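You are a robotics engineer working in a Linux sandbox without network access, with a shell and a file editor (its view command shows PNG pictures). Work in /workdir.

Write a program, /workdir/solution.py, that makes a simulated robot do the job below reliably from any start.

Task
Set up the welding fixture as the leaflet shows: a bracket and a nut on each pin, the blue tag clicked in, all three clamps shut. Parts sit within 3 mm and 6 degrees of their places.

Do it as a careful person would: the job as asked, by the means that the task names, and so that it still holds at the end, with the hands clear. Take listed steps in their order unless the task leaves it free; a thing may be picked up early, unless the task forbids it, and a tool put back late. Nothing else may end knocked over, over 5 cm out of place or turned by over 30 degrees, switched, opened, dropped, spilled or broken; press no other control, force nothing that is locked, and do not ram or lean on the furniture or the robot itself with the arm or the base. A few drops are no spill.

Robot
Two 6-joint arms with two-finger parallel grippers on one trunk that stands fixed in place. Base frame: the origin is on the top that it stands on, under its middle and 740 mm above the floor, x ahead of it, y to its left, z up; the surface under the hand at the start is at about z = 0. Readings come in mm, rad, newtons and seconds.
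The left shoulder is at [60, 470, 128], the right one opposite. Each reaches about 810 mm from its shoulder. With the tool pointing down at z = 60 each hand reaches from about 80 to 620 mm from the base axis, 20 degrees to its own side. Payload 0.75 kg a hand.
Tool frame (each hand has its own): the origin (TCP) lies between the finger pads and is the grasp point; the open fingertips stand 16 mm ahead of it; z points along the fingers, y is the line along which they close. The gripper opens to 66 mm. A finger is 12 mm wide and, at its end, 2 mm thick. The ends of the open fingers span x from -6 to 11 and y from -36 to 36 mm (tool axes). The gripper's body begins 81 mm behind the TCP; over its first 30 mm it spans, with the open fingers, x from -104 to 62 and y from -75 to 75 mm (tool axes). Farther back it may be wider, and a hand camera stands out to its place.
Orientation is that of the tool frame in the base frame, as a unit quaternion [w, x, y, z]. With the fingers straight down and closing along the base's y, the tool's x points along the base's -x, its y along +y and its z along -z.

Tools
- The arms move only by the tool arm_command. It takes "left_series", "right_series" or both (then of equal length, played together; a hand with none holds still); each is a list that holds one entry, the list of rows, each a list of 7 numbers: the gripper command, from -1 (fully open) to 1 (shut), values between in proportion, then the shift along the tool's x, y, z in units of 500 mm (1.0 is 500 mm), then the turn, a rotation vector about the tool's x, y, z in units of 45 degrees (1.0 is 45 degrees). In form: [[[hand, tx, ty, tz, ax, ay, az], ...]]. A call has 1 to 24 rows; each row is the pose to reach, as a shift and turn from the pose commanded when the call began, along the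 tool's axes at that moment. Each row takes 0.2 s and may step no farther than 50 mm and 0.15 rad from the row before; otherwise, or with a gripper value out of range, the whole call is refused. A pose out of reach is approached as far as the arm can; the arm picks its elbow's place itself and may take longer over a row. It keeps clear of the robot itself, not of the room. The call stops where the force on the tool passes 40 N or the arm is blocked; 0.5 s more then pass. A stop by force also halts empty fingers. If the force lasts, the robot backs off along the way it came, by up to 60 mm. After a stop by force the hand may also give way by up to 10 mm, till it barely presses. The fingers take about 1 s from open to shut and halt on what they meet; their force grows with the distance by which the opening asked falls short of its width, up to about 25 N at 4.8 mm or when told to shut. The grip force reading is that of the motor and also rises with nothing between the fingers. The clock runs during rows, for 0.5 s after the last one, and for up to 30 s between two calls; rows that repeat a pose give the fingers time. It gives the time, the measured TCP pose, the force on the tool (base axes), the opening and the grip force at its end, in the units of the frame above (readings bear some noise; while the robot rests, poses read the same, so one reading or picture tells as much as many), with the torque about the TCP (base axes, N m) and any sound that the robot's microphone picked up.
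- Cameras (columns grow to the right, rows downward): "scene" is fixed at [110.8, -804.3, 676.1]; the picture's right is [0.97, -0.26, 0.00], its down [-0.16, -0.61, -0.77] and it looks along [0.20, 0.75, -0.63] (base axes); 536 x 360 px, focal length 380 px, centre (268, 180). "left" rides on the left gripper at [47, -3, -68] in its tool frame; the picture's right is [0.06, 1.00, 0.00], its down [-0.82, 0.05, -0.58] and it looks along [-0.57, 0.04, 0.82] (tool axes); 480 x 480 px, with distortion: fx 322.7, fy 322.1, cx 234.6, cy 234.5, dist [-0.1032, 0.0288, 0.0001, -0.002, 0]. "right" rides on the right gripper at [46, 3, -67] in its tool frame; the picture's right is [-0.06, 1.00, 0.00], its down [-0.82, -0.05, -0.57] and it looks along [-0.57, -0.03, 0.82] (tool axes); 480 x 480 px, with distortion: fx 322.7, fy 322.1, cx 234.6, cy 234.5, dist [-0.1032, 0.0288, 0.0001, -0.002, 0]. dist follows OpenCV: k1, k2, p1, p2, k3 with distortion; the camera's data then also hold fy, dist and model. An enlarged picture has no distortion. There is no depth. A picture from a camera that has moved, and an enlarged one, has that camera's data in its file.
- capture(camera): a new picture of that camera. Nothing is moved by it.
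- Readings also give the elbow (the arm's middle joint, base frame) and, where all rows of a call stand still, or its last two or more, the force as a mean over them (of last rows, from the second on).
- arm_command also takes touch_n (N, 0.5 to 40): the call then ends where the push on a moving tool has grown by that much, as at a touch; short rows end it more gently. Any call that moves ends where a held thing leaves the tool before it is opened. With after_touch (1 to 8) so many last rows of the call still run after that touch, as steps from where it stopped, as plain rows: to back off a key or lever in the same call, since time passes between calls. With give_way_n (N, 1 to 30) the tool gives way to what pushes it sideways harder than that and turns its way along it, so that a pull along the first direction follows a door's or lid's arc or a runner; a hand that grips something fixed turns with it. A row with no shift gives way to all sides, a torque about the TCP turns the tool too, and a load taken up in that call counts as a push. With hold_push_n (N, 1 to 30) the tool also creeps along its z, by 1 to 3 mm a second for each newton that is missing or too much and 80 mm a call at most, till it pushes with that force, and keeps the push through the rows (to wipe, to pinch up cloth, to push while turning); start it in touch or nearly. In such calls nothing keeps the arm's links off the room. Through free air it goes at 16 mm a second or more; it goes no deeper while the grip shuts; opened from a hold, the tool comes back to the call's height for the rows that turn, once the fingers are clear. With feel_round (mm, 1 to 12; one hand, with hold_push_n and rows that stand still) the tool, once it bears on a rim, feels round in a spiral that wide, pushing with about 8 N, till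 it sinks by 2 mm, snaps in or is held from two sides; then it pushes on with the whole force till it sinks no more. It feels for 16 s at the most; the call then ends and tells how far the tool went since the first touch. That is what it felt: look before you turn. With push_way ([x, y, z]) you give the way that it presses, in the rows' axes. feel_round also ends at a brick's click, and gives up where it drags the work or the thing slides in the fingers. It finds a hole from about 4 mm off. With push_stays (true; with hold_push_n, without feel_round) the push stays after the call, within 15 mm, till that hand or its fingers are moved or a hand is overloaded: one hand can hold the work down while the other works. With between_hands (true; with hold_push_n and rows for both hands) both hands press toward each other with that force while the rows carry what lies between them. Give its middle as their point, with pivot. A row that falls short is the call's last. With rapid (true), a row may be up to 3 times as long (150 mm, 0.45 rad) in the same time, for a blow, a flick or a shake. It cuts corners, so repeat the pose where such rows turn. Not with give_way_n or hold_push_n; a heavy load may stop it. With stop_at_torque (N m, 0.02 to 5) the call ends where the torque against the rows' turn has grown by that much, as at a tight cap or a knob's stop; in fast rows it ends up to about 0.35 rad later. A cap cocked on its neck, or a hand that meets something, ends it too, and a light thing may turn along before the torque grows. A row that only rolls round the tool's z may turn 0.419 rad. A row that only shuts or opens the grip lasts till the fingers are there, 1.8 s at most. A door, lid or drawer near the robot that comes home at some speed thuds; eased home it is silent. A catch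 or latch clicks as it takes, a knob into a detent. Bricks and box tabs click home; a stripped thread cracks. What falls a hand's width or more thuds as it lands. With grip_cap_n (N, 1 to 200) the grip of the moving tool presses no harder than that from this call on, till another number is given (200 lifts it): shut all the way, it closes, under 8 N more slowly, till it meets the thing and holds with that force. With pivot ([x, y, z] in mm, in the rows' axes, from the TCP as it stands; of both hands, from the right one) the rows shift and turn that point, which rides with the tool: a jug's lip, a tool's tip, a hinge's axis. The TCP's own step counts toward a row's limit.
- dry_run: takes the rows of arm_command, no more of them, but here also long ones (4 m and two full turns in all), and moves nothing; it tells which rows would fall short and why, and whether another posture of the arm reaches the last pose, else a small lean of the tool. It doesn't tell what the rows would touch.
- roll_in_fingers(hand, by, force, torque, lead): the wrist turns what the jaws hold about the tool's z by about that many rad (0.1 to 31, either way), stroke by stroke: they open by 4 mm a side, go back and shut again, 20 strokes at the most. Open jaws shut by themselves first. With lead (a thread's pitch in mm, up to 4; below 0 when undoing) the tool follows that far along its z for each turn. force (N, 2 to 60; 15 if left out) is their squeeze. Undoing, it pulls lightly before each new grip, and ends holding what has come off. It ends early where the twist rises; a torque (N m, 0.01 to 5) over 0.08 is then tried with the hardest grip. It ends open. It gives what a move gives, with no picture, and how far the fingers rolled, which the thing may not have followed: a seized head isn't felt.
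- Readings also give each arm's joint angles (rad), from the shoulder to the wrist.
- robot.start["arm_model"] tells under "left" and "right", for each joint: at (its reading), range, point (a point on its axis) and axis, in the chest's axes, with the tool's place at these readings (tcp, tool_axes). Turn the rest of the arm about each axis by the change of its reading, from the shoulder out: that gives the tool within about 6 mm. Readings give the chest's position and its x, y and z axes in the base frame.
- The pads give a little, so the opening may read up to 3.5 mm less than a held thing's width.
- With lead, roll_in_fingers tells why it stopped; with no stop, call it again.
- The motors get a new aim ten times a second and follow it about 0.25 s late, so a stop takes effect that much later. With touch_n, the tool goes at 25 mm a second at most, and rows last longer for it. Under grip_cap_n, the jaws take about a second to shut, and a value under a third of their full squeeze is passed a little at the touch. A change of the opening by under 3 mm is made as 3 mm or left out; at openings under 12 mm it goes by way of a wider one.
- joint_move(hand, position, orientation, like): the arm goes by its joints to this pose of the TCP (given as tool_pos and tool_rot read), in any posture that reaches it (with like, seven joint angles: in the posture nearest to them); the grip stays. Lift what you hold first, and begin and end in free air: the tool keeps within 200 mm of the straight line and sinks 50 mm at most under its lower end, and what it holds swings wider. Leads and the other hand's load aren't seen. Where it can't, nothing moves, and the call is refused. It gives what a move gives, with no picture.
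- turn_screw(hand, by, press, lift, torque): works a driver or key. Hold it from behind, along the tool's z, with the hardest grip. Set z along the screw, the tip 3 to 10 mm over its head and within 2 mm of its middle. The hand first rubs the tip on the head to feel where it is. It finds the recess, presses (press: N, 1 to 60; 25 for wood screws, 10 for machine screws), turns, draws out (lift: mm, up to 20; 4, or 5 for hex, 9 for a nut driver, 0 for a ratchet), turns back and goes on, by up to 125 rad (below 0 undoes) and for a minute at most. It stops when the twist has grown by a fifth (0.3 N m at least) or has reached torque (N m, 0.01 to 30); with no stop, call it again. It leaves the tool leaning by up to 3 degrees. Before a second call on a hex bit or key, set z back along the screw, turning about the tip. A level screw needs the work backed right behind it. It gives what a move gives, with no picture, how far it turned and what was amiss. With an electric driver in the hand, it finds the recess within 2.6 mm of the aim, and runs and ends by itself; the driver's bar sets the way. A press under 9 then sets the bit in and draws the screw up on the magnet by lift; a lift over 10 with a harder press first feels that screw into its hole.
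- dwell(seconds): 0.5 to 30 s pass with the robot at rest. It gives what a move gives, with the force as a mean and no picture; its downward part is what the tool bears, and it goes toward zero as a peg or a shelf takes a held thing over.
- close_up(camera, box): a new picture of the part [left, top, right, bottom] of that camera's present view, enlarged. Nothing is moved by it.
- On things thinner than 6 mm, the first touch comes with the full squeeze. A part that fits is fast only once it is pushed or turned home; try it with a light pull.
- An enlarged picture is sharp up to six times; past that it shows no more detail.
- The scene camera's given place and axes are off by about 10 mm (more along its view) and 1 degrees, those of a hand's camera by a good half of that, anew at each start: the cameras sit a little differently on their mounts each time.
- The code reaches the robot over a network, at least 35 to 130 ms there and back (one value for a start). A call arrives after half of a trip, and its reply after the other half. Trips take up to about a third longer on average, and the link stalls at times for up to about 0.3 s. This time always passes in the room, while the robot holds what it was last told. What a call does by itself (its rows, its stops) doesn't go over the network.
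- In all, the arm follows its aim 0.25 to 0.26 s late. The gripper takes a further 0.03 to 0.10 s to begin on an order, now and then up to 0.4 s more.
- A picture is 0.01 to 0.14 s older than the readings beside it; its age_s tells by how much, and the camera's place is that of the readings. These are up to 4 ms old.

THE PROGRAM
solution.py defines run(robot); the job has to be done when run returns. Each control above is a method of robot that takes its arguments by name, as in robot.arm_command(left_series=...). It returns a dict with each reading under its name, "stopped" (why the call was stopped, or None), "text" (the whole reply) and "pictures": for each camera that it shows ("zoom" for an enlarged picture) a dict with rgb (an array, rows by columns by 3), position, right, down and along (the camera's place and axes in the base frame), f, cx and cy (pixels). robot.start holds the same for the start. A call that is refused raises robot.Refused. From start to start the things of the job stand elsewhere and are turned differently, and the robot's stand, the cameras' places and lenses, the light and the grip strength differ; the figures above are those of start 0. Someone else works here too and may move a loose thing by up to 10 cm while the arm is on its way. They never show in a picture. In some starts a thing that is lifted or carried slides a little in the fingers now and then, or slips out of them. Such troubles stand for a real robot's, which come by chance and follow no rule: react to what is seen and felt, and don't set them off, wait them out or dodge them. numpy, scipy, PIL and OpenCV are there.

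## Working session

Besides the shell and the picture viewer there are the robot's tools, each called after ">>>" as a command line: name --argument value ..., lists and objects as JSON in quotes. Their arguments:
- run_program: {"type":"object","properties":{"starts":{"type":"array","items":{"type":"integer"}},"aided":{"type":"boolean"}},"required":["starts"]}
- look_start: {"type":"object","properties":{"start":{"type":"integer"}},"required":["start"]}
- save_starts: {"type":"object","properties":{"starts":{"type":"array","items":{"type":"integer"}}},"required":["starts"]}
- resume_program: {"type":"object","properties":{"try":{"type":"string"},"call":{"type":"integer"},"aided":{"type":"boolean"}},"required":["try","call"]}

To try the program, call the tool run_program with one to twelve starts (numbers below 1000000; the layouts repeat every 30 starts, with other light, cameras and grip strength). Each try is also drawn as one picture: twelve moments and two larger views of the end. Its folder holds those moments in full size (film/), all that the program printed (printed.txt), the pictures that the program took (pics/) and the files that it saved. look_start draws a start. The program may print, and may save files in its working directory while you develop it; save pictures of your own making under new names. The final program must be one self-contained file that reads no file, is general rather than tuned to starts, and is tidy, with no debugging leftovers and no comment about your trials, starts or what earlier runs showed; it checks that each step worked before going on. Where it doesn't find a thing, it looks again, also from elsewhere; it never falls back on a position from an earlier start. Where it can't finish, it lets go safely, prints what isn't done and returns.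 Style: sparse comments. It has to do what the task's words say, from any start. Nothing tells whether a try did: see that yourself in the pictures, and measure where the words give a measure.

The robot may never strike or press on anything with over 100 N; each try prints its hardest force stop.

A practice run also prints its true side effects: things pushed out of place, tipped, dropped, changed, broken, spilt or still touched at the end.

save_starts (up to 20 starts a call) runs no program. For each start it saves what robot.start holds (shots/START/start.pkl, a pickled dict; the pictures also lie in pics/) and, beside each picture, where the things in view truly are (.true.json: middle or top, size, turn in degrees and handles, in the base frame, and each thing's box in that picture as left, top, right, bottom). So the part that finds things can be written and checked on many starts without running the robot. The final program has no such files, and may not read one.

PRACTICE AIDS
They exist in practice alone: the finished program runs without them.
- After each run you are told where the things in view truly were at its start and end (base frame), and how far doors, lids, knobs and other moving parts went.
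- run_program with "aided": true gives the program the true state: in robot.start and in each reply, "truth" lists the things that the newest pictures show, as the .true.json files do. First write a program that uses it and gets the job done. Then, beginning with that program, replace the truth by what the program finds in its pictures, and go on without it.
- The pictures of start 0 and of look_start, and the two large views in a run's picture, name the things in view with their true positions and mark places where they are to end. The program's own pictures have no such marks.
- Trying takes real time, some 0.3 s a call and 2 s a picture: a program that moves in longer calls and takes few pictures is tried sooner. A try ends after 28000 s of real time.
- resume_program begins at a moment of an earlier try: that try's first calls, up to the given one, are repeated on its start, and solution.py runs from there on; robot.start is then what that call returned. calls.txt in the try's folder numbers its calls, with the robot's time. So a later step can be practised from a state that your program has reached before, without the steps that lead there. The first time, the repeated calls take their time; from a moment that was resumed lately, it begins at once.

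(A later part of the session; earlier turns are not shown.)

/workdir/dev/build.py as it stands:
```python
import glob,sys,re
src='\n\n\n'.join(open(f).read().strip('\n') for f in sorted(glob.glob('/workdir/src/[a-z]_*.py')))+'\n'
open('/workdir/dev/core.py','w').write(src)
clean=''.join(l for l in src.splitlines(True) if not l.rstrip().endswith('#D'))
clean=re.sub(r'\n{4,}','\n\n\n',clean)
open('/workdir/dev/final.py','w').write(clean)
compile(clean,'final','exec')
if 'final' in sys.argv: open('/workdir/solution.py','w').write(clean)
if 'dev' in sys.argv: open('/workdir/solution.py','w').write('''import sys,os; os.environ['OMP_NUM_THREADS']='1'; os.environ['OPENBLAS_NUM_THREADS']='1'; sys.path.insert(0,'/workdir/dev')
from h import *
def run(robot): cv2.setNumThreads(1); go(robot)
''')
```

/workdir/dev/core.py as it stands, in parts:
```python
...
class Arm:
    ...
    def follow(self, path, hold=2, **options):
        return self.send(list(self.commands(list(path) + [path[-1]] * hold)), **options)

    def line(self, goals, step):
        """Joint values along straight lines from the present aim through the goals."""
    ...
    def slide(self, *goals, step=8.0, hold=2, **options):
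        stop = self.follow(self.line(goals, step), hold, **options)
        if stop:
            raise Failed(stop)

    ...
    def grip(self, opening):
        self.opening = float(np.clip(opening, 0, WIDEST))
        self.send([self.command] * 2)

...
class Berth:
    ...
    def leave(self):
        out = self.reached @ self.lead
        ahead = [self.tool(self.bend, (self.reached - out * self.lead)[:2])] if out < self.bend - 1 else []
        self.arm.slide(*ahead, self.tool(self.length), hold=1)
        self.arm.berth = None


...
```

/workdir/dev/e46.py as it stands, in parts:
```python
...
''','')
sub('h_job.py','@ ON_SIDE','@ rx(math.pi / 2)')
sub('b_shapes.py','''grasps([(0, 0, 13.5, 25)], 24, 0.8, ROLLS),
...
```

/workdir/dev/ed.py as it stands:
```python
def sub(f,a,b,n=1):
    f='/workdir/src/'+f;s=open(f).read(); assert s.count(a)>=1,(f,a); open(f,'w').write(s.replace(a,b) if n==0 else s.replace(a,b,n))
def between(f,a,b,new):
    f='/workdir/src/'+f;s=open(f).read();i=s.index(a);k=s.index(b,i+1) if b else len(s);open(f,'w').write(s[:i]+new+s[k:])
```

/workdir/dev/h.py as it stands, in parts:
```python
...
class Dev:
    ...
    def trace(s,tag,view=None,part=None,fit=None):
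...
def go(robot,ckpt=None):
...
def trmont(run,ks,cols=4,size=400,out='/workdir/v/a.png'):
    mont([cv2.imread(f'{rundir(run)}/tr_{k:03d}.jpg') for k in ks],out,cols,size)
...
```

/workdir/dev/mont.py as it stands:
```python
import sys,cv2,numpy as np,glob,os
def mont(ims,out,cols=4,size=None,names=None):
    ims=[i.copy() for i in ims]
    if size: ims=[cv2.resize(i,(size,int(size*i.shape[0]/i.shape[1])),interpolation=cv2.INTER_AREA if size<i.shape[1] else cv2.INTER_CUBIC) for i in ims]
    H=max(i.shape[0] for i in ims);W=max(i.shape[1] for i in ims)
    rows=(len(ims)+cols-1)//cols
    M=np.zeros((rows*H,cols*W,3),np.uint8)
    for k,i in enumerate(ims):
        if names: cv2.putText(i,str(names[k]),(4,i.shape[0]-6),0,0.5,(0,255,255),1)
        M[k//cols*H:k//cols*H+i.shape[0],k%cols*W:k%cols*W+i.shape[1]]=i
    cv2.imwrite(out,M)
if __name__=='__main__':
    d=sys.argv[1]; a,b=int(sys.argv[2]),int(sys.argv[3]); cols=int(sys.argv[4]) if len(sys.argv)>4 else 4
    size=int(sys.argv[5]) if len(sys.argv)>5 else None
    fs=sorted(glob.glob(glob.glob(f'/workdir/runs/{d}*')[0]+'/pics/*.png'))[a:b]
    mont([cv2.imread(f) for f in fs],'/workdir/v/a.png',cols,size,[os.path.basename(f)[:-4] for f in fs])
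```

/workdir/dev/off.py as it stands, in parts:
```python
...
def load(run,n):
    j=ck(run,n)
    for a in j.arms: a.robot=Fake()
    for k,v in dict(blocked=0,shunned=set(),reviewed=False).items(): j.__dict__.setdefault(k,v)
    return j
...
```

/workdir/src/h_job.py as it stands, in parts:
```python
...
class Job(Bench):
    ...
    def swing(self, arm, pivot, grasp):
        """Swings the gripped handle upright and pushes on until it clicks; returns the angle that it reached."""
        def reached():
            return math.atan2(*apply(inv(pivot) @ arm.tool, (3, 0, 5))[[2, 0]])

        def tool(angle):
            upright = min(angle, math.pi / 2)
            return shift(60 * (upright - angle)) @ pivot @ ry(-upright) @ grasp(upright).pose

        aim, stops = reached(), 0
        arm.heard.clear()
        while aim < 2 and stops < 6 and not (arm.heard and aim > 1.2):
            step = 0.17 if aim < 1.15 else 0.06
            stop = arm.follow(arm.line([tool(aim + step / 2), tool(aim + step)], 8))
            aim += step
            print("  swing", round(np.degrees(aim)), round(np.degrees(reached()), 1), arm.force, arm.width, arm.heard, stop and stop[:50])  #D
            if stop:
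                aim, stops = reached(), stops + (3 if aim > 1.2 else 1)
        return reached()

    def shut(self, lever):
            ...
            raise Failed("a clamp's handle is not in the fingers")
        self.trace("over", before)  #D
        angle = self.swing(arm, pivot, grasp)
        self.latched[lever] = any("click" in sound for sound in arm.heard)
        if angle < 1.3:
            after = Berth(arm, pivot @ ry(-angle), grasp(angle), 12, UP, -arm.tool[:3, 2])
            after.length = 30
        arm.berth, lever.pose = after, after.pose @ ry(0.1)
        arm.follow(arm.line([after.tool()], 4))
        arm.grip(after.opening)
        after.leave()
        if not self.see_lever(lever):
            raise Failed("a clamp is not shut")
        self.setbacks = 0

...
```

>>> run_program --starts '[124,125,126,127,128,129,130,131,132,133,134,135]'

```text
start 124: the program ran to its end; ended at 1189 s after 714 calls; force stops 1, the hardest at 51 N; side effects: none; picture: runs/059_start124/film.png
truly, at the start (base frame, mm): copper electrode middle [426.0, -249.0, 15.0], turned 136.0 degrees; white rest block middle [118.0, -176.0, 21.0], turned -34.0 degrees; bracket blank middle [205.0, 322.0, 17.0], turned 107.0 degrees; copper electrode middle [440.0, -382.0, 15.0], turned -118.0 degrees; white rest block middle [495.0, -267.0, 21.0], turned 81.0 degrees; bracket blank middle [362.0, 307.0, 17.0], turned -80.0 degrees; copper electrode middle [297.0, -387.0, 15.0], turned -120.0 degrees; white rest block middle [184.0, -360.0, 21.0], turned -155.0 degrees; bracket blank middle [506.0, 347.0, 17.0], turned -136.0 degrees; blue data tag middle [315.0, -494.0, 13.0], turned -30.0 degrees; pin and nut holder middle [298.0, -255.0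, 13.0], turned -79.0 degrees; left red clamp middle [454.0, 100.0, 79.0], turned to 90.0 degrees (shut 0.0, open 90.0)
truly, at the end (base frame, mm): black locating pin middle [296.0, -99.0, 35.0], turned -60.0 degrees; white rest block middle [370.0, 101.0, 29.0], turned 90.0 degrees; bracket blank middle [309.0, 1.0, 55.0], turned -180.0 degrees; weld nut middle [296.0, -98.0, 45.0], turned -90.0 degrees; black locating pin middle [294.0, 1.0, 35.0], turned -60.0 degrees; white rest block middle [370.0, 0.0, 29.0], turned -90.0 degrees; bracket blank middle [310.0, -99.0, 55.0], turned 179.0 degrees; weld nut middle [295.0, 2.0, 45.0], turned -90.0 degrees; black locating pin middle [295.0, 100.0, 35.0], turned -45.0 degrees; white rest block middle [371.0, -100.0, 29.0], turned 90.0 degrees; bracket blank middle [309.0, 100.0, 55.0], turned -178.0 degrees; weld nut middle [295.0, 101.0, 45.0], turned -148.0 degrees; blue data tag middle [233.0, -50.0, 21.0], turned 45.0 degrees; middle red clamp middle [414.0, 0.0, 93.0], turned to -0.0 degrees (shut 0.0, open 90.0); left red clamp middle [414.0, 100.0, 93.0], turned to -0.0 degrees (shut 0.0, open 90.0); right red clamp middle [414.0, -100.0, 93.0], turned to -0.0 degrees (shut 0.0, open 90.0)
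truly, parts that move: left red clamp turns from 0 (shut) to 90 (open) degrees: 90 at the start, -0 to 90 on the way, -0 at the end; right red clamp turns from 0 (shut) to 90 (open) degrees: 90 at the start, -0 to 90 on the way, -0 at the end; middle red clamp turns from 0 (shut) to 90 (open) degrees: 90 at the start, 0 to 90 on the way, -0 at the end
415 trouble: the block is not where it was
432 trouble: the block lies another way
714 The fixture is set up.

start 125: the program ran to its end; ended at 1187 s after 772 calls; force stops 1, the hardest at 40 N; side effects: none; picture: runs/059_start125/film.png
truly, at the start (base frame, mm): copper electrode middle [386.0, -501.0, 15.0], turned 102.0 degrees; white rest block middle [271.0, -512.0, 21.0], turned 20.0 degrees; bracket blank middle [102.0, 247.0, 17.0], turned -72.0 degrees; copper electrode middle [144.0, -44.0, 15.0], turned -9.0 degrees; black locating pin middle [346.0, -280.0, 31.0], turned -102.0 degrees; white rest block middle [105.0, -332.0, 21.0], turned 81.0 degrees; bracket blank middle [273.0, 303.0, 17.0], turned 64.0 degrees; copper electrode middle [196.0, -200.0, 15.0], turned 66.0 degrees; black locating pin middle [405.0, -292.0, 31.0], turned -102.0 degrees; white rest block middle [173.0, -283.0, 21.0], turned -111.0 degrees; bracket blank middle [525.0, 294.0, 17.0], turned -3.0 degrees; weld nut middle [413.0, -257.0, 24.0], turned -102.0 degrees; blue data tag middle [250.0, -356.0, 13.0], turned 110.0 degrees; pin and nut holder middle [350.0, -262.0, 13.0], turned -102.0 degrees; right red clamp middle [454.0, -100.0, 79.0], turned to 90.0 degrees (shut 0.0, open 90.0); left red clamp middle [454.0, 100.0, 79.0], turned to 90.0 degrees (shut 0.0, open 90.0)
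truly, at the end (base frame, mm): black locating pin middle [295.0, 101.0, 35.0], turned -74.0 degrees; white rest block middle [370.0, -100.0, 29.0], turned -90.0 degrees; bracket blank middle [309.0, -99.0, 55.0], turned 178.0 degrees; weld nut middle [295.0, 101.0, 45.0], turned -90.0 degrees; black locating pin middle [295.0, 1.0, 35.0], turned -60.0 degrees; white rest block middle [371.0, 1.0, 29.0], turned -90.0 degrees; bracket blank middle [309.0, 100.0, 55.0], turned 179.0 degrees; weld nut middle [295.0, 1.0, 45.0], turned -90.0 degrees; black locating pin middle [295.0, -99.0, 35.0], turned -73.0 degrees; white rest block middle [370.0, 100.0, 29.0], turned 90.0 degrees; bracket blank middle [310.0, 0.0, 55.0], turned 179.0 degrees; weld nut middle [295.0, -99.0, 45.0], turned -90.0 degrees; blue data tag middle [233.0, -50.0, 21.0], turned 155.0 degrees; middle red clamp middle [414.0, 0.0, 93.0], turned to 0.1 degrees (shut 0.0, open 90.0); left red clamp middle [414.0, 100.0, 93.0], turned to -0.0 degrees (shut 0.0, open 90.0); right red clamp middle [414.0, -100.0, 93.0], turned to -0.0 degrees (shut 0.0, open 90.0)
truly, parts that move: right red clamp turns from 0 (shut) to 90 (open) degrees: 90 at the start, -0 to 90 on the way, -0 at the end; left red clamp turns from 0 (shut) to 90 (open) degrees: 90 at the start, -0 to 90 on the way, -0 at the end; middle red clamp turns from 0 (shut) to 90 (open) degrees: 90 at the start, -0 to 90 on the way, 0.1 at the end
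167 trouble: the electrode is not where it was
772 The fixture is set up.

start 126: the program ran to its end; ended at 1250 s after 733 calls; force stops 0; side effects: none; picture: runs/059_start126/film.png
truly, at the start (base frame, mm): copper electrode middle [417.0, -314.0, 15.0], turned -112.0 degrees; black locating pin middle [188.0, -201.0, 31.0], turned -98.0 degrees; white rest block middle [517.0, -199.0, 21.0], turned -20.0 degrees; bracket blank middle [185.0, 345.0, 17.0], turned 12.0 degrees; weld nut middle [193.0, -165.0, 24.0], turned -98.0 degrees; copper electrode middle [277.0, -473.0, 15.0], turned -159.0 degrees; black locating pin middle [248.0, -209.0, 31.0], turned -98.0 degrees; white rest block middle [47.0, -173.0, 21.0], turned -82.0 degrees; bracket blank middle [388.0, 481.0, 17.0], turned -135.0 degrees; weld nut middle [253.0, -173.0, 24.0], turned -98.0 degrees; copper electrode middle [324.0, -351.0, 15.0], turned 28.0 degrees; black locating pin middle [307.0, -217.0, 31.0], turned -98.0 degrees; white rest block middle [405.0, -220.0, 21.0], turned 117.0 degrees; bracket blank middle [444.0, 205.0, 17.0], turned 84.0 degrees; weld nut middle [312.0, -182.0, 24.0], turned -98.0 degrees; blue data tag middle [407.0, -150.0, 13.0], turned 83.0 degrees
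truly, at the end (base frame, mm): black locating pin middle [245.0, 151.0, 35.0], turned -120.0 degrees; white rest block middle [320.0, 50.0, 29.0], turned 90.0 degrees; bracket blank middle [259.0, 50.0, 55.0], turned 179.0 degrees; weld nut middle [246.0, 150.0, 45.0], turned -31.0 degrees; black locating pin middle [245.0, 51.0, 35.0], turned 44.0 degrees; white rest block middle [321.0, 149.0, 29.0], turned -90.0 degrees; bracket blank middle [260.0, 151.0, 55.0], turned 180.0 degrees; weld nut middle [246.0, 52.0, 45.0], turned 30.0 degrees; black locating pin middle [245.0, -49.0, 35.0], turned -75.0 degrees; white rest block middle [320.0, -50.0, 29.0], turned -90.0 degrees; bracket blank middle [259.0, -50.0, 55.0], turned 179.0 degrees; weld nut middle [245.0, -49.0, 45.0], turned -90.0 degrees; blue data tag middle [183.0, 0.0, 21.0], turned 112.0 degrees; middle red clamp middle [364.0, 50.0, 93.0], turned to 0.0 degrees (shut 0.0, open 90.0); left red clamp middle [364.0, 150.0, 93.0], turned to -0.0 degrees (shut 0.0, open 90.0); right red clamp middle [364.0, -50.0, 93.0], turned to -0.0 degrees (shut 0.0, open 90.0)
truly, parts that move: middle red clamp turns from 0 (shut) to 90 (open) degrees: 0 at the start, 0 to 0 on the way, 0 at the end; left red clamp turns from 0 (shut) to 90 (open) degrees: -0 at the start, -0 to -0 on the way, -0 at the end; right red clamp turns from 0 (shut) to 90 (open) degrees: -0 at the start, -0 to -0 on the way, -0 at the end
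733 The fixture is set up.

start 127: the program ran to its end; ended at 1298 s after 833 calls; force stops 0; side effects: none; picture: runs/059_start127/film.png
truly, at the start (base frame, mm): copper electrode middle [401.0, -256.0, 15.0], turned -88.0 degrees; black locating pin middle [245.0, -148.0, 31.0], turned -90.0 degrees; white rest block middle [171.0, -195.0, 21.0], turned -62.0 degrees; bracket blank middle [325.0, 385.0, 17.0], turned -117.0 degrees; weld nut middle [245.0, -112.0, 24.0], turned -90.0 degrees; copper electrode middle [168.0, -32.0, 15.0], turned -150.0 degrees; black locating pin middle [305.0, -148.0, 31.0], turned -90.0 degrees; white rest block middle [207.0, -321.0, 21.0], turned -71.0 degrees; bracket blank middle [136.0, 214.0, 17.0], turned -83.0 degrees; weld nut middle [305.0, -112.0, 24.0], turned -90.0 degrees; copper electrode middle [556.0, -162.0, 15.0], turned 3.0 degrees; black locating pin middle [365.0, -148.0, 31.0], turned -90.0 degrees; white rest block middle [452.0, -174.0, 21.0], turned -82.0 degrees; bracket blank middle [475.0, 418.0, 17.0], turned -84.0 degrees; weld nut middle [365.0, -112.0, 24.0], turned -90.0 degrees; blue data tag middle [401.0, -362.0, 13.0], turned 37.0 degrees
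truly, at the end (base frame, mm): black locating pin middle [295.0, 1.0, 35.0], turned -78.0 degrees; white rest block middle [370.0, 99.0, 29.0], turned -90.0 degrees; bracket blank middle [310.0, 100.0, 55.0], turned 180.0 degrees; weld nut middle [296.0, 1.0, 45.0], turned -90.0 degrees; black locating pin middle [295.0, 101.0, 35.0], turned -73.0 degrees; white rest block middle [370.0, 1.0, 29.0], turned 90.0 degrees; bracket blank middle [310.0, 1.0, 55.0], turned 179.0 degrees; weld nut middle [296.0, 100.0, 45.0], turned -150.0 degrees; black locating pin middle [296.0, 200.0, 35.0], turned 166.0 degrees; white rest block middle [370.0, 200.0, 29.0], turned -90.0 degrees; bracket blank middle [311.0, 200.0, 55.0], turned 179.0 degrees; weld nut middle [297.0, 200.0, 45.0], turned -30.0 degrees; blue data tag middle [233.0, 50.0, 21.0], turned 82.0 degrees; middle red clamp middle [414.0, 100.0, 93.0], turned to 0.0 degrees (shut 0.0, open 90.0); left red clamp middle [414.0, 200.0, 93.0], turned to -0.0 degrees (shut 0.0, open 90.0); right red clamp middle [414.0, 0.0, 93.0], turned to -0.0 degrees (shut 0.0, open 90.0)
truly, parts that move: right red clamp turns from 0 (shut) to 90 (open) degrees: 90 at the start, -0 to 90 on the way, -0 at the end; middle red clamp turns from 0 (shut) to 90 (open) degrees: 90 at the start, 0 to 90 on the way, 0 at the end; left red clamp turns from 0 (shut) to 90 (open) degrees: 90 at the start, -0 to 90 on the way, -0 at the end
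546 trouble: the block has slid too far in the fingers
833 The fixture is set up.

start 128: the program ran to its end; ended at 1179 s after 892 calls; force stops 0; side effects: none; picture: runs/059_start128/film.png
truly, at the start (base frame, mm): copper electrode middle [396.0, -497.0, 15.0], turned 94.0 degrees; black locating pin middle [209.0, -343.0, 31.0], turned -98.0 degrees; white rest block middle [269.0, -447.0, 21.0], turned -147.0 degrees; bracket blank middle [225.0, 308.0, 17.0], turned -176.0 degrees; copper electrode middle [104.0, -222.0, 15.0], turned -36.0 degrees; black locating pin middle [269.0, -351.0, 31.0], turned -98.0 degrees; white rest block middle [566.0, -338.0, 21.0], turned 15.0 degrees; bracket blank middle [390.0, 141.0, 17.0], turned 21.0 degrees; weld nut middle [274.0, -316.0, 24.0], turned -98.0 degrees; copper electrode middle [128.0, -150.0, 15.0], turned 177.0 degrees; black locating pin middle [328.0, -360.0, 31.0], turned -98.0 degrees; white rest block middle [434.0, -348.0, 21.0], turned 36.0 degrees; bracket blank middle [107.0, 1.0, 17.0], turned 101.0 degrees; weld nut middle [333.0, -324.0, 24.0], turned -98.0 degrees; blue data tag middle [123.0, -312.0, 13.0], turned 32.0 degrees; pin and nut holder middle [271.0, -333.0, 13.0], turned -98.0 degrees
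truly, at the end (base frame, mm): copper electrode middle [295.0, -199.0, 23.0], turned 138.0 degrees; black locating pin middle [295.0, 0.0, 35.0], turned -45.0 degrees; white rest block middle [371.0, -199.0, 29.0], turned -90.0 degrees; bracket blank middle [310.0, 0.0, 55.0], turned 180.0 degrees; weld nut middle [295.0, 0.0, 45.0], turned -90.0 degrees; copper electrode middle [295.0, -100.0, 23.0], turned -45.0 degrees; black locating pin middle [296.0, -100.0, 35.0], turned -75.0 degrees; white rest block middle [370.0, 0.0, 29.0], turned 90.0 degrees; bracket blank middle [310.0, -100.0, 55.0], turned 180.0 degrees; weld nut middle [297.0, -99.0, 45.0], turned -90.0 degrees; black locating pin middle [296.0, -199.0, 35.0], turned -75.0 degrees; white rest block middle [370.0, -100.0, 29.0], turned -90.0 degrees; bracket blank middle [310.0, -199.0, 55.0], turned 179.0 degrees; weld nut middle [297.0, -199.0, 45.0], turned -90.0 degrees; blue data tag middle [233.0, -150.0, 21.0], turned 49.0 degrees; middle red clamp middle [414.0, -100.0, 93.0], turned to -0.0 degrees (shut 0.0, open 90.0)
truly, parts that move: right red clamp turns from 0 (shut) to 90 (open) degrees: 90 at the start, 90 to 90 on the way, 90 at the end; middle red clamp turns from 0 (shut) to 90 (open) degrees: 90 at the start, -0 to 90 on the way, -0 at the end; left red clamp turns from 0 (shut) to 90 (open) degrees: 90 at the start, 90 to 90 on the way, 90 at the end
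252 trouble: stopped in row 6 (right hand): the held thing left the tool; the commanded pose is now the measured one
567 trouble: the block is not where it was
892 The fixture is set up.

start 129: the program ran to its end; ended at 1206 s after 694 calls; force stops 1, the hardest at 48 N; side effects: none; picture: runs/059_start129/film.png
truly, at the start (base frame, mm): copper electrode middle [126.0, 28.0, 15.0], turned 87.0 degrees; black locating pin middle [287.0, -145.0, 31.0], turned -91.0 degrees; white rest block middle [71.0, -122.0, 21.0], turned 52.0 degrees; bracket blank middle [57.0, 264.0, 17.0], turned -111.0 degrees; weld nut middle [287.0, -109.0, 24.0], turned -91.0 degrees; copper electrode middle [403.0, -214.0, 15.0], turned -153.0 degrees; black locating pin middle [347.0, -146.0, 31.0], turned -91.0 degrees; white rest block middle [490.0, -264.0, 21.0], turned -16.0 degrees; bracket blank middle [316.0, 402.0, 17.0], turned -73.0 degrees; weld nut middle [347.0, -110.0, 24.0], turned -91.0 degrees; copper electrode middle [237.0, -352.0, 15.0], turned -84.0 degrees; black locating pin middle [407.0, -147.0, 31.0], turned -91.0 degrees; white rest block middle [313.0, -279.0, 21.0], turned 76.0 degrees; bracket blank middle [554.0, 337.0, 17.0], turned -15.0 degrees; weld nut middle [407.0, -111.0, 24.0], turned -91.0 degrees; blue data tag middle [415.0, -336.0, 13.0], turned -21.0 degrees
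truly, at the end (base frame, mm): black locating pin middle [295.0, 200.0, 35.0], turned -32.0 degrees; white rest block middle [370.0, 199.0, 29.0], turned -90.0 degrees; bracket blank middle [310.0, 2.0, 55.0], turned 180.0 degrees; weld nut middle [296.0, 200.0, 45.0], turned -150.0 degrees; black locating pin middle [296.0, 101.0, 35.0], turned -77.0 degrees; white rest block middle [370.0, 101.0, 29.0], turned -90.0 degrees; bracket blank middle [310.0, 200.0, 55.0], turned 179.0 degrees; weld nut middle [296.0, 101.0, 45.0], turned -31.0 degrees; black locating pin middle [295.0, 1.0, 35.0], turned -75.0 degrees; white rest block middle [370.0, 0.0, 29.0], turned -90.0 degrees; bracket blank middle [310.0, 102.0, 55.0], turned 179.0 degrees; weld nut middle [296.0, 2.0, 45.0], turned -90.0 degrees; blue data tag middle [233.0, 50.0, 21.0], turned 40.0 degrees; middle red clamp middle [414.0, 100.0, 93.0], turned to -0.0 degrees (shut 0.0, open 90.0); left red clamp middle [414.0, 200.0, 93.0], turned to -0.0 degrees (shut 0.0, open 90.0); right red clamp middle [414.0, 0.0, 93.0], turned to -0.0 degrees (shut 0.0, open 90.0)
truly, parts that move: left red clamp turns from 0 (shut) to 90 (open) degrees: 90 at the start, -0 to 90 on the way, -0 at the end; middle red clamp turns from 0 (shut) to 90 (open) degrees: 90 at the start, -0 to 90 on the way, -0 at the end; right red clamp turns from 0 (shut) to 90 (open) degrees: 90 at the start, 0 to 90 on the way, -0 at the end
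694 The fixture is set up.

start 130: the program ran to its end; ended at 1129 s after 674 calls; force stops 1, the hardest at 44 N; side effects: none; picture: runs/059_start130/film.png
truly, at the start (base frame, mm): copper electrode middle [87.0, -75.0, 15.0], turned -171.0 degrees; black locating pin middle [249.0, -243.0, 31.0], turned -103.0 degrees; white rest block middle [95.0, -250.0, 21.0], turned 11.0 degrees; bracket blank middle [167.0, 311.0, 17.0], turned -107.0 degrees; weld nut middle [256.0, -208.0, 24.0], turned -103.0 degrees; copper electrode middle [524.0, -201.0, 15.0], turned 155.0 degrees; black locating pin middle [307.0, -256.0, 31.0], turned -103.0 degrees; white rest block middle [359.0, -511.0, 21.0], turned 49.0 degrees; bracket blank middle [289.0, 296.0, 17.0], turned -98.0 degrees; weld nut middle [315.0, -221.0, 24.0], turned -103.0 degrees; copper electrode middle [372.0, -377.0, 15.0], turned -92.0 degrees; black locating pin middle [366.0, -269.0, 31.0], turned -103.0 degrees; white rest block middle [555.0, -304.0, 21.0], turned 108.0 degrees; bracket blank middle [491.0, 349.0, 17.0], turned 135.0 degrees; weld nut middle [374.0, -234.0, 24.0], turned -103.0 degrees; blue data tag middle [497.0, 45.0, 13.0], turned 21.0 degrees
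truly, at the end (base frame, mm): black locating pin middle [295.0, 99.0, 35.0], turned -95.0 degrees; white rest block middle [370.0, 100.0, 29.0], turned -90.0 degrees; bracket blank middle [309.0, 1.0, 55.0], turned 179.0 degrees; weld nut middle [294.0, 100.0, 45.0], turned 151.0 degrees; black locating pin middle [295.0, 1.0, 35.0], turned -91.0 degrees; white rest block middle [371.0, -99.0, 29.0], turned -90.0 degrees; bracket blank middle [310.0, -99.0, 55.0], turned 179.0 degrees; weld nut middle [295.0, 1.0, 45.0], turned -90.0 degrees; black locating pin middle [296.0, -99.0, 35.0], turned -75.0 degrees; white rest block middle [370.0, 1.0, 29.0], turned 90.0 degrees; bracket blank middle [309.0, 99.0, 55.0], turned -179.0 degrees; weld nut middle [296.0, -99.0, 45.0], turned -90.0 degrees; blue data tag middle [233.0, -50.0, 21.0], turned 131.0 degrees; middle red clamp middle [414.0, 0.0, 93.0], turned to -0.0 degrees (shut 0.0, open 90.0); left red clamp middle [414.0, 100.0, 93.0], turned to -0.0 degrees (shut 0.0, open 90.0); right red clamp middle [414.0, -100.0, 93.0], turned to -0.0 degrees (shut 0.0, open 90.0)
truly, parts that move: right red clamp turns from 0 (shut) to 90 (open) degrees: 90 at the start, -0 to 90 on the way, -0 at the end; left red clamp turns from 0 (shut) to 90 (open) degrees: 90 at the start, -0 to 90 on the way, -0 at the end; middle red clamp turns from 0 (shut) to 90 (open) degrees: 90 at the start, 0 to 90 on the way, -0 at the end
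455 trouble: the bracket is not where it was
674 The fixture is set up.

start 131: the program ran to its end; ended at 1147 s after 667 calls; force stops 0; side effects: none; picture: runs/059_start131/film.png
truly, at the start (base frame, mm): copper electrode middle [425.0, -364.0, 15.0], turned -54.0 degrees; black locating pin middle [245.0, -148.0, 31.0], turned -90.0 degrees; white rest block middle [353.0, -353.0, 21.0], turned -50.0 degrees; bracket blank middle [62.0, 256.0, 17.0], turned -152.0 degrees; weld nut middle [245.0, -112.0, 24.0], turned -90.0 degrees; copper electrode middle [243.0, -303.0, 15.0], turned 108.0 degrees; black locating pin middle [305.0, -148.0, 31.0], turned -90.0 degrees; white rest block middle [288.0, -221.0, 21.0], turned 102.0 degrees; bracket blank middle [319.0, 371.0, 17.0], turned -84.0 degrees; weld nut middle [305.0, -112.0, 24.0], turned -90.0 degrees; copper electrode middle [496.0, -124.0, 15.0], turned 17.0 degrees; black locating pin middle [365.0, -148.0, 31.0], turned -90.0 degrees; white rest block middle [469.0, -268.0, 21.0], turned -8.0 degrees; bracket blank middle [483.0, 513.0, 17.0], turned -90.0 degrees; weld nut middle [365.0, -112.0, 24.0], turned -90.0 degrees; blue data tag middle [186.0, -173.0, 13.0], turned 109.0 degrees
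truly, at the end (base frame, mm): black locating pin middle [295.0, 1.0, 35.0], turned -75.0 degrees; white rest block middle [371.0, 0.0, 29.0], turned -90.0 degrees; bracket blank middle [309.0, 0.0, 55.0], turned 179.0 degrees; weld nut middle [296.0, 198.0, 45.0], turned -150.0 degrees; black locating pin middle [294.0, 101.0, 35.0], turned -77.0 degrees; white rest block middle [370.0, 200.0, 29.0], turned 90.0 degrees; bracket blank middle [309.0, 101.0, 55.0], turned 179.0 degrees; weld nut middle [295.0, 1.0, 45.0], turned -90.0 degrees; black locating pin middle [296.0, 199.0, 35.0], turned 59.0 degrees; white rest block middle [370.0, 100.0, 29.0], turned -90.0 degrees; bracket blank middle [311.0, 199.0, 55.0], turned 180.0 degrees; weld nut middle [295.0, 100.0, 45.0], turned -31.0 degrees; blue data tag middle [233.0, 50.0, 21.0], turned 108.0 degrees; middle red clamp middle [414.0, 100.0, 93.0], turned to -0.0 degrees (shut 0.0, open 90.0); left red clamp middle [414.0, 200.0, 93.0], turned to -0.0 degrees (shut 0.0, open 90.0); right red clamp middle [414.0, 0.0, 93.0], turned to -0.0 degrees (shut 0.0, open 90.0)
truly, parts that move: middle red clamp turns from 0 (shut) to 90 (open) degrees: -0 at the start, -0 to -0 on the way, -0 at the end; left red clamp turns from 0 (shut) to 90 (open) degrees: -0 at the start, -0 to -0 on the way, -0 at the end; right red clamp turns from 0 (shut) to 90 (open) degrees: -0 at the start, -0 to -0 on the way, -0 at the end
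667 The fixture is set up.

start 132: the program ran to its end; ended at 1206 s after 827 calls; force stops 0; side effects: none; picture: runs/059_start132/film.png
truly, at the start (base frame, mm): copper electrode middle [93.0, -170.0, 15.0], turned -56.0 degrees; black locating pin middle [283.0, -245.0, 31.0], turned -88.0 degrees; white rest block middle [461.0, -148.0, 21.0], turned -17.0 degrees; bracket blank middle [60.0, 276.0, 17.0], turned 157.0 degrees; weld nut middle [282.0, -209.0, 24.0], turned -88.0 degrees; copper electrode middle [133.0, -69.0, 15.0], turned -134.0 degrees; black locating pin middle [343.0, -243.0, 31.0], turned -88.0 degrees; white rest block middle [141.0, -294.0, 21.0], turned 23.0 degrees; bracket blank middle [208.0, 363.0, 17.0], turned -94.0 degrees; weld nut middle [342.0, -207.0, 24.0], turned -88.0 degrees; copper electrode middle [257.0, -308.0, 15.0], turned 33.0 degrees; black locating pin middle [403.0, -242.0, 31.0], turned -88.0 degrees; white rest block middle [613.0, -322.0, 21.0], turned 11.0 degrees; bracket blank middle [360.0, 406.0, 17.0], turned 71.0 degrees; weld nut middle [402.0, -206.0, 24.0], turned -88.0 degrees; blue data tag middle [157.0, 16.0, 13.0], turned -68.0 degrees
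truly, at the end (base frame, mm): black locating pin middle [296.0, -50.0, 35.0], turned -76.0 degrees; white rest block middle [369.0, 150.0, 29.0], turned 90.0 degrees; bracket blank middle [310.0, -50.0, 55.0], turned 179.0 degrees; weld nut middle [296.0, -49.0, 45.0], turned -90.0 degrees; black locating pin middle [295.0, 50.0, 35.0], turned -61.0 degrees; white rest block middle [370.0, 50.0, 29.0], turned -90.0 degrees; bracket blank middle [309.0, 50.0, 55.0], turned -180.0 degrees; weld nut middle [294.0, 50.0, 45.0], turned 151.0 degrees; black locating pin middle [295.0, 150.0, 35.0], turned -75.0 degrees; white rest block middle [370.0, -50.0, 29.0], turned 90.0 degrees; bracket blank middle [309.0, 149.0, 55.0], turned 180.0 degrees; weld nut middle [294.0, 150.0, 45.0], turned -90.0 degrees; blue data tag middle [233.0, 0.0, 21.0], turned -67.0 degrees; middle red clamp middle [414.0, 50.0, 93.0], turned to 0.0 degrees (shut 0.0, open 90.0); left red clamp middle [414.0, 150.0, 93.0], turned to 0.0 degrees (shut 0.0, open 90.0); right red clamp middle [414.0, -50.0, 93.0], turned to -0.0 degrees (shut 0.0, open 90.0)
truly, parts that move: right red clamp turns from 0 (shut) to 90 (open) degrees: 90 at the start, -0 to 90 on the way, -0 at the end; left red clamp turns from 0 (shut) to 90 (open) degrees: 90 at the start, 0 to 90 on the way, 0 at the end; middle red clamp turns from 0 (shut) to 90 (open) degrees: 90 at the start, 0 to 90 on the way, 0 at the end
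827 The fixture is set up.

start 133: the program ran to its end; ended at 1203 s after 700 calls; force stops 0; side effects: none; picture: runs/059_start133/film.png
truly, at the start (base frame, mm): copper electrode middle [190.0, -55.0, 15.0], turned -102.0 degrees; black locating pin middle [251.0, -143.0, 31.0], turned -88.0 degrees; white rest block middle [458.0, -180.0, 21.0], turned -9.0 degrees; bracket blank middle [90.0, 230.0, 17.0], turned 41.0 degrees; weld nut middle [250.0, -107.0, 24.0], turned -88.0 degrees; copper electrode middle [345.0, -297.0, 15.0], turned -41.0 degrees; black locating pin middle [311.0, -140.0, 31.0], turned -88.0 degrees; white rest block middle [432.0, -301.0, 21.0], turned 12.0 degrees; bracket blank middle [265.0, 405.0, 17.0], turned -66.0 degrees; weld nut middle [310.0, -104.0, 24.0], turned -88.0 degrees; copper electrode middle [253.0, -351.0, 15.0], turned 173.0 degrees; black locating pin middle [371.0, -138.0, 31.0], turned -88.0 degrees; white rest block middle [147.0, -173.0, 21.0], turned 137.0 degrees; bracket blank middle [475.0, 423.0, 17.0], turned 111.0 degrees; weld nut middle [370.0, -102.0, 24.0], turned -88.0 degrees; blue data tag middle [292.0, -216.0, 13.0], turned -38.0 degrees
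truly, at the end (base frame, mm): black locating pin middle [294.0, 0.0, 35.0], turned -90.0 degrees; white rest block middle [370.0, 100.0, 29.0], turned -90.0 degrees; bracket blank middle [309.0, -1.0, 55.0], turned 180.0 degrees; weld nut middle [295.0, 0.0, 45.0], turned -90.0 degrees; black locating pin middle [296.0, 101.0, 35.0], turned -76.0 degrees; white rest block middle [370.0, 0.0, 29.0], turned -90.0 degrees; bracket blank middle [310.0, 101.0, 55.0], turned 179.0 degrees; weld nut middle [296.0, 100.0, 45.0], turned -150.0 degrees; black locating pin middle [295.0, 199.0, 35.0], turned 150.0 degrees; white rest block middle [370.0, 199.0, 29.0], turned 90.0 degrees; bracket blank middle [309.0, 199.0, 55.0], turned 180.0 degrees; weld nut middle [295.0, 198.0, 45.0], turned -30.0 degrees; blue data tag middle [233.0, 50.0, 21.0], turned -7.0 degrees; middle red clamp middle [414.0, 100.0, 93.0], turned to -0.0 degrees (shut 0.0, open 90.0); left red clamp middle [414.0, 200.0, 93.0], turned to -0.0 degrees (shut 0.0, open 90.0); right red clamp middle [414.0, 0.0, 93.0], turned to -0.0 degrees (shut 0.0, open 90.0)
truly, parts that move: right red clamp turns from 0 (shut) to 90 (open) degrees: 90 at the start, -0 to 90 on the way, -0 at the end; middle red clamp turns from 0 (shut) to 90 (open) degrees: 90 at the start, -0 to 90 on the way, -0 at the end; left red clamp turns from 0 (shut) to 90 (open) degrees: 90 at the start, -0 to 90 on the way, -0 at the end
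488 trouble: the bracket is not where it was
700 The fixture is set up.

start 134: the program ran to its end; ended at 1112 s after 691 calls; force stops 0; side effects: none; picture: runs/059_start134/film.png
truly, at the start (base frame, mm): copper electrode middle [206.0, -283.0, 15.0], turned 72.0 degrees; black locating pin middle [307.0, -245.0, 31.0], turned -105.0 degrees; white rest block middle [507.0, -359.0, 21.0], turned 91.0 degrees; bracket blank middle [181.0, 266.0, 17.0], turned -48.0 degrees; weld nut middle [316.0, -210.0, 24.0], turned -105.0 degrees; copper electrode middle [505.0, -188.0, 15.0], turned -15.0 degrees; black locating pin middle [365.0, -261.0, 31.0], turned -105.0 degrees; white rest block middle [381.0, -360.0, 21.0], turned -61.0 degrees; bracket blank middle [360.0, 301.0, 17.0], turned -77.0 degrees; weld nut middle [374.0, -226.0, 24.0], turned -105.0 degrees; copper electrode middle [207.0, -473.0, 15.0], turned -1.0 degrees; black locating pin middle [423.0, -276.0, 31.0], turned -105.0 degrees; white rest block middle [108.0, -98.0, 21.0], turned 76.0 degrees; bracket blank middle [486.0, 200.0, 17.0], turned 88.0 degrees; weld nut middle [432.0, -242.0, 24.0], turned -105.0 degrees; blue data tag middle [624.0, -211.0, 13.0], turned -51.0 degrees
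truly, at the end (base frame, mm): black locating pin middle [294.0, 99.0, 35.0], turned -77.0 degrees; white rest block middle [370.0, 1.0, 29.0], turned -90.0 degrees; bracket blank middle [309.0, 1.0, 55.0], turned 179.0 degrees; weld nut middle [294.0, 100.0, 45.0], turned 93.0 degrees; black locating pin middle [295.0, 1.0, 35.0], turned -76.0 degrees; white rest block middle [371.0, -99.0, 29.0], turned -90.0 degrees; bracket blank middle [308.0, 99.0, 55.0], turned -179.0 degrees; weld nut middle [294.0, 2.0, 45.0], turned -90.0 degrees; black locating pin middle [296.0, -99.0, 35.0], turned -75.0 degrees; white rest block middle [370.0, 100.0, 29.0], turned 90.0 degrees; bracket blank middle [310.0, -98.0, 55.0], turned 179.0 degrees; weld nut middle [295.0, -99.0, 45.0], turned -90.0 degrees; blue data tag middle [233.0, -50.0, 21.0], turned -5.0 degrees; middle red clamp middle [414.0, 0.0, 93.0], turned to 0.0 degrees (shut 0.0, open 90.0); left red clamp middle [414.0, 100.0, 93.0], turned to 0.0 degrees (shut 0.0, open 90.0); right red clamp middle [414.0, -100.0, 93.0], turned to 0.0 degrees (shut 0.0, open 90.0)
truly, parts that move: right red clamp turns from 0 (shut) to 90 (open) degrees: 90 at the start, -0 to 90 on the way, 0 at the end; left red clamp turns from 0 (shut) to 90 (open) degrees: 90 at the start, 0 to 90 on the way, 0 at the end; middle red clamp turns from 0 (shut) to 90 (open) degrees: 90 at the start, -0 to 90 on the way, 0 at the end
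508 trouble: the bracket is not where it was
691 The fixture is set up.

start 135: the program ran to its end; ended at 1323 s after 975 calls; force stops 1, the hardest at 47 N; side effects: none; picture: runs/059_start135/film.png
truly, at the start (base frame, mm): copper electrode middle [137.0, -191.0, 15.0], turned 147.0 degrees; black locating pin middle [243.0, -246.0, 31.0], turned -83.0 degrees; white rest block middle [223.0, -421.0, 21.0], turned -1.0 degrees; bracket blank middle [90.0, 280.0, 17.0], turned -139.0 degrees; weld nut middle [239.0, -211.0, 24.0], turned -83.0 degrees; copper electrode middle [435.0, -251.0, 15.0], turned 12.0 degrees; black locating pin middle [302.0, -239.0, 31.0], turned -83.0 degrees; white rest block middle [585.0, -334.0, 21.0], turned -2.0 degrees; bracket blank middle [327.0, 290.0, 17.0], turned -88.0 degrees; weld nut middle [298.0, -204.0, 24.0], turned -83.0 degrees; copper electrode middle [166.0, -359.0, 15.0], turned 32.0 degrees; black locating pin middle [362.0, -232.0, 31.0], turned -83.0 degrees; white rest block middle [376.0, -360.0, 21.0], turned -69.0 degrees; bracket blank middle [480.0, 365.0, 17.0], turned -173.0 degrees; weld nut middle [358.0, -197.0, 24.0], turned -83.0 degrees; blue data tag middle [493.0, -65.0, 13.0], turned -129.0 degrees
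truly, at the end (base frame, mm): black locating pin middle [296.0, -99.0, 35.0], turned -74.0 degrees; white rest block middle [370.0, -99.0, 29.0], turned -90.0 degrees; bracket blank middle [310.0, -98.0, 55.0], turned -180.0 degrees; weld nut middle [296.0, -98.0, 45.0], turned -90.0 degrees; black locating pin middle [295.0, 1.0, 35.0], turned -60.0 degrees; white rest block middle [370.0, 100.0, 29.0], turned 90.0 degrees; bracket blank middle [310.0, 0.0, 55.0], turned 180.0 degrees; weld nut middle [295.0, 1.0, 45.0], turned -90.0 degrees; black locating pin middle [295.0, 100.0, 35.0], turned -39.0 degrees; white rest block middle [370.0, 1.0, 29.0], turned -90.0 degrees; bracket blank middle [310.0, 99.0, 55.0], turned 180.0 degrees; weld nut middle [295.0, 100.0, 45.0], turned 149.0 degrees; blue data tag middle [233.0, -50.0, 21.0], turned -133.0 degrees; middle red clamp middle [414.0, 0.0, 93.0], turned to -0.0 degrees (shut 0.0, open 90.0); left red clamp middle [414.0, 100.0, 93.0], turned to -0.0 degrees (shut 0.0, open 90.0); right red clamp middle [414.0, -100.0, 93.0], turned to -0.0 degrees (shut 0.0, open 90.0)
truly, parts that move: left red clamp turns from 0 (shut) to 90 (open) degrees: 90 at the start, -0 to 90 on the way, -0 at the end; right red clamp turns from 0 (shut) to 90 (open) degrees: 90 at the start, -0 to 90 on the way, -0 at the end; middle red clamp turns from 0 (shut) to 90 (open) degrees: 90 at the start, -0 to 90 on the way, -0 at the end
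660 trouble: stopped in row 4 (left hand): the force on the tool passed its limit at 47 N (the readings are from after the stop); the commanded pose is now the measured one
821 trouble: the nut has slid too far in the fingers
975 The fixture is set up.
```

```bash
cd /workdir; grep -h "lever\|click" runs/059_start128/trace.txt | cut -c1-120; for r in 124 125 129 130 135; do echo $r; grep -h "force on the\|stopped" runs/059_start$r/trace.txt | cut -c1-170; done; cd dev; python3 - <<'EOF'
from h import *
import re
tr=open('/workdir/runs/059_start128/trace.txt').read()
ks=[int(k) for k in re.findall(r'#(\d+) lever',tr)]
ims=[cv2.imread(f'/workdir/runs/059_start128/tr_{k:03d}.jpg') for k in ks[2:4]]
f=cv2.imread('/workdir/runs/059_start128/film.png')
ims.append(cv2.resize(f[600:1000,130:530],(480,480)))
mont(ims,'/workdir/v/a.png',3,500)
EOF
```

```text
837   swing 80 80.3 [10.9 8.8 3.4] 17.6 ['heard: click'] None
844   lever 89.0 0.7657841140529531
844 #139 lever  r [0.0 0.0 0.0 0.0 -4.7 0.0] 0 0.00 None x1.0
859   swing 81 79.2 [2.6 2.0 -15.4] 17.2 ['heard: click'] None
866   lever 90.0 0.8072139303482587
866 #140 lever  r [0.0 0.0 0.0 0.0 -5.7 0.0] 0 0.00 None x1.0
882   swing 84 82.6 [12.8 17.3 -10.0] 19.6 ['heard: click'] None
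889   lever 90.0 0.8159722222222222
889 #141 lever  r [0.0 0.0 0.0 0.0 -5.7 0.0] 0 0.00 None x1.0
892   lever 86.0 0.7660142348754448
892 #142 lever  r [0.0 0.0 0.0 0.0 0.0 0.0] 0 0.00 None x1.0
892   lever 89.0 0.8067712634186622
892 #143 lever  r [0.0 0.0 0.0 0.0 0.0 0.0] 0 0.00 None x1.0
892   lever 90.0 0.7748518762343647
892 #144 lever  r [0.0 0.0 0.0 0.0 0.0 0.0] 0 0.00 None x1.0
124
125
129
130
135
660 trouble: stopped in row 4 (left hand): the force on the tool passed its limit at 47 N (the readings are from after the stop); the commanded pose is now the measured o
```

View /workdir/v/a.png

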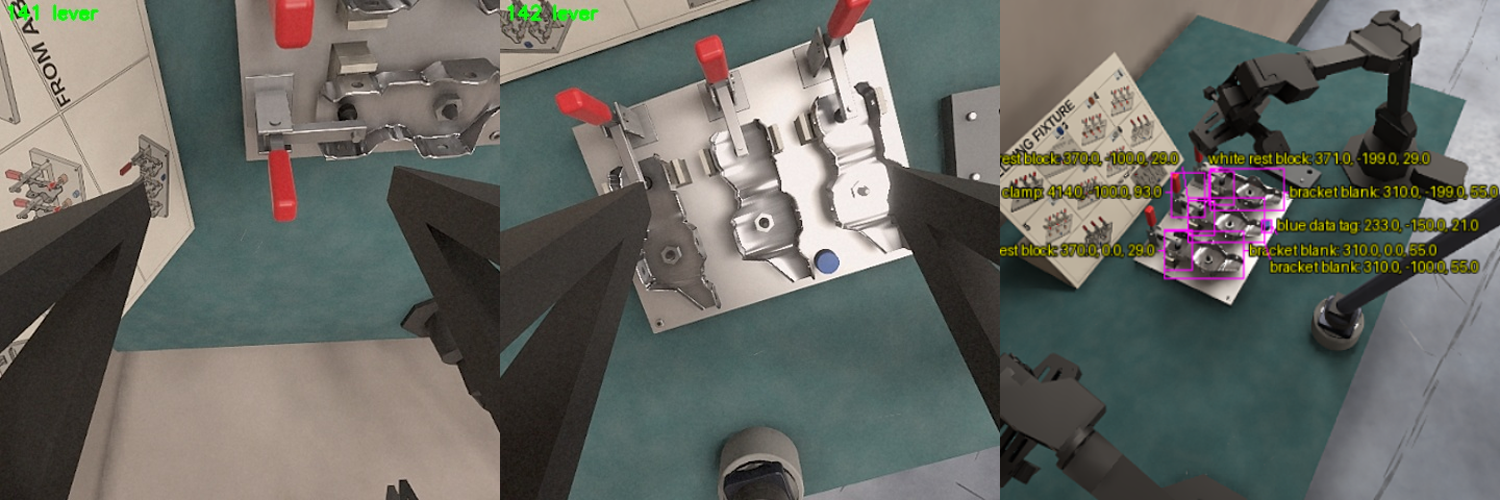

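```bash
cd /workdir/dev; cat > stops.py <<'EOF'
import pickle,sys,glob,re
for run in sorted(glob.glob('/workdir/runs/'+sys.argv[1]+'_*')):
    try: log=pickle.load(open(run+'/log.pkl','rb'))
    except Exception as e: continue
    tr=[l for l in open(run+'/trace.txt') if 'ckpt' not in l]
    for i,(n,k,r) in enumerate(log):
        if r.get('stopped') and 'force' in r['stopped']:
            print(run[-12:],i,n,r['stopped'][:90])
            near=[l for l in tr if i-3<=int(l.split()[0])<=i+1]
            print(''.join('      '+l[:130].rstrip()+'\n' for l in near[-4:]),end='')
EOF
python3 stops.py 059; python3 stops.py 057; python3 stops.py 051
```

```text
059_start124 679 arm_command stopped in row 5 (right hand): the force on the tool passed its limit at 51 N (the reading
      676   swing 65 60.0 [19.0 23.3 -5.6] 18.7 [] None
      677   swing 75 72.6 [16.3 21.6 -5.2] 18.7 [] None
      678   swing 79 78.1 [17.2 24.3 -3.2] 19.0 ['heard: click'] None
059_start125 736 arm_command stopped in row 4 (right hand): the force on the tool passed its limit at 40 N (the reading
      733   swing 75 71.0 [13.4 17.5 -3.9] 19.2 [] None
      734   swing 78 77.5 [9.5 13.7 -5.8] 19.6 [] None
      735   swing 81 81.4 [8.4 11.7 -12.9] 19.6 ['heard: click'] None
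059_start129 634 arm_command stopped in row 6 (right hand): the force on the tool passed its limit at 48 N (the reading
      631   swing 65 59.5 [19.6 26.1 -4.6] 18.6 [] None
      632   swing 75 71.9 [14.2 20.3 -5.7] 18.7 [] None
      633   swing 79 77.9 [14.5 21.6 -5.5] 18.8 ['heard: click'] None
059_start130 639 arm_command stopped in row 5 (right hand): the force on the tool passed its limit at 44 N (the reading
      636   swing 73 69.2 [15.3 20.2 -5.8] 18.9 [] None
      637   swing 76 73.6 [14.8 19.9 -5.0] 18.9 [] None
      638   swing 80 79.0 [15.5 22.7 -3.1] 18.9 ['heard: click'] None
059_start135 660 arm_command stopped in row 4 (left hand): the force on the tool passed its limit at 47 N (the readings
      659 #88 take bracket l [4.0 1.5 0.5 0.0 -0.0 5.4] 223 0.51 0.79 x1.2
      660 trouble: stopped in row 4 (left hand): the force on the tool passed its limit at 47 N (the readings are from after the stop);
057_start118 739 arm_command stopped in row 4 (right hand): the force on the tool passed its limit at 40 N (the reading
      736   swing 77 77.6 [4.4 7.6 -7.5] 19.4 [] None
      737   swing 81 80.2 [12.6 17.2 -4.0] 19.4 [] None
      738   swing 84 82.3 [13.4 17.7 -7.3] 19.4 ['heard: click'] None
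057_start123 929 arm_command stopped in row 4 (right hand): the force on the tool passed its limit at 40 N (the reading
      926   swing 78 75.8 [11.2 15.6 -3.9] 19.6 [] None
      927   swing 81 80.4 [14.3 20.0 -3.2] 19.6 [] None
      928   swing 84 82.8 [15.2 19.4 -4.2] 19.6 ['heard: click'] None
051_start105 879 arm_command stopped in row 4 (right hand): the force on the tool passed its limit at 40 N (the reading
      876   swing 73 67.4 [12.6 14.2 -8.1] 18.6 [] None
      877   swing 76 70.9 [14.8 17.5 -6.2] 18.5 [] None
      878   swing 80 79.0 [8.7 11.3 -8.4] 18.8 ['heard: click'] None
051_start110 684 arm_command stopped in row 4 (right hand): the force on the tool passed its limit at 40 N (the reading
      681   swing 73 71.8 [17.2 23.3 -2.1] 19.5 [] None
      682   swing 77 76.6 [9.7 13.4 -6.3] 19.5 [] None
      683   swing 80 80.6 [10.5 15.2 -4.7] 19.5 ['heard: click'] None
051_start111 575 arm_command stopped in row 19 (left hand): the force on the tool changed by as much as was asked; the 
      572 #108 load bracket l [-0.0 0.1 -0.0 -0.0 0.0 -0.0] 194 0.75 1.00 x1.0
      572 trouble: there is no place to set the bracket down
```

```bash
cd /workdir/dev; python3 - <<'EOF'
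from ed import *
sub('h_job.py','''(3 if aim > 1.2 else 1)
        return reached()''','''(3 if aim > 1.2 else 1)
        arm.follow(arm.line([tool(min(aim, reached()) + 0.03)], 4))
        return reached()''')
sub('h_job.py','''        arm.follow(arm.line([after.tool()], 4))
        arm.grip(after.opening)
        after.leave()''','''        arm.grip(after.opening)
        arm.slide(after.tool(), step=4, hold=1)
        after.leave()''')
EOF
python3 build.py; grep "ckpt step" ../runs/059_start124/trace.txt | tail -6; cat > ../solution.py <<'EOF'
import sys,os; os.environ['OMP_NUM_THREADS']='1'; os.environ['OPENBLAS_NUM_THREADS']='1'; sys.path.insert(0,'/workdir/dev')
from h import *
def run(robot): cv2.setNumThreads(1); go(robot,('059_start124',N))
EOF
awk '$1>=652 && $1<=662' ../runs/059_start135/trace.txt | grep -v ckpt | cut -c1-140; python3 -c "
from h import *
trmont('059_start135',[87,88,89,90],4,400)"
```

```text
615 ckpt step
642 ckpt step
665 ckpt step
686 ckpt step
711 ckpt step
714 ckpt step
652 move bracket left False 0.39 9
656 #87 take bracket l [0.2 1.9 0.0 0.0 -0.0 -0.2] 211 0.79 0.97 x1.5
659 #88 take bracket l [4.0 1.5 0.5 0.0 -0.0 5.4] 223 0.51 0.79 x1.2
660 trouble: stopped in row 4 (left hand): the force on the tool passed its limit at 47 N (the readings are from after the stop); the comman
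```

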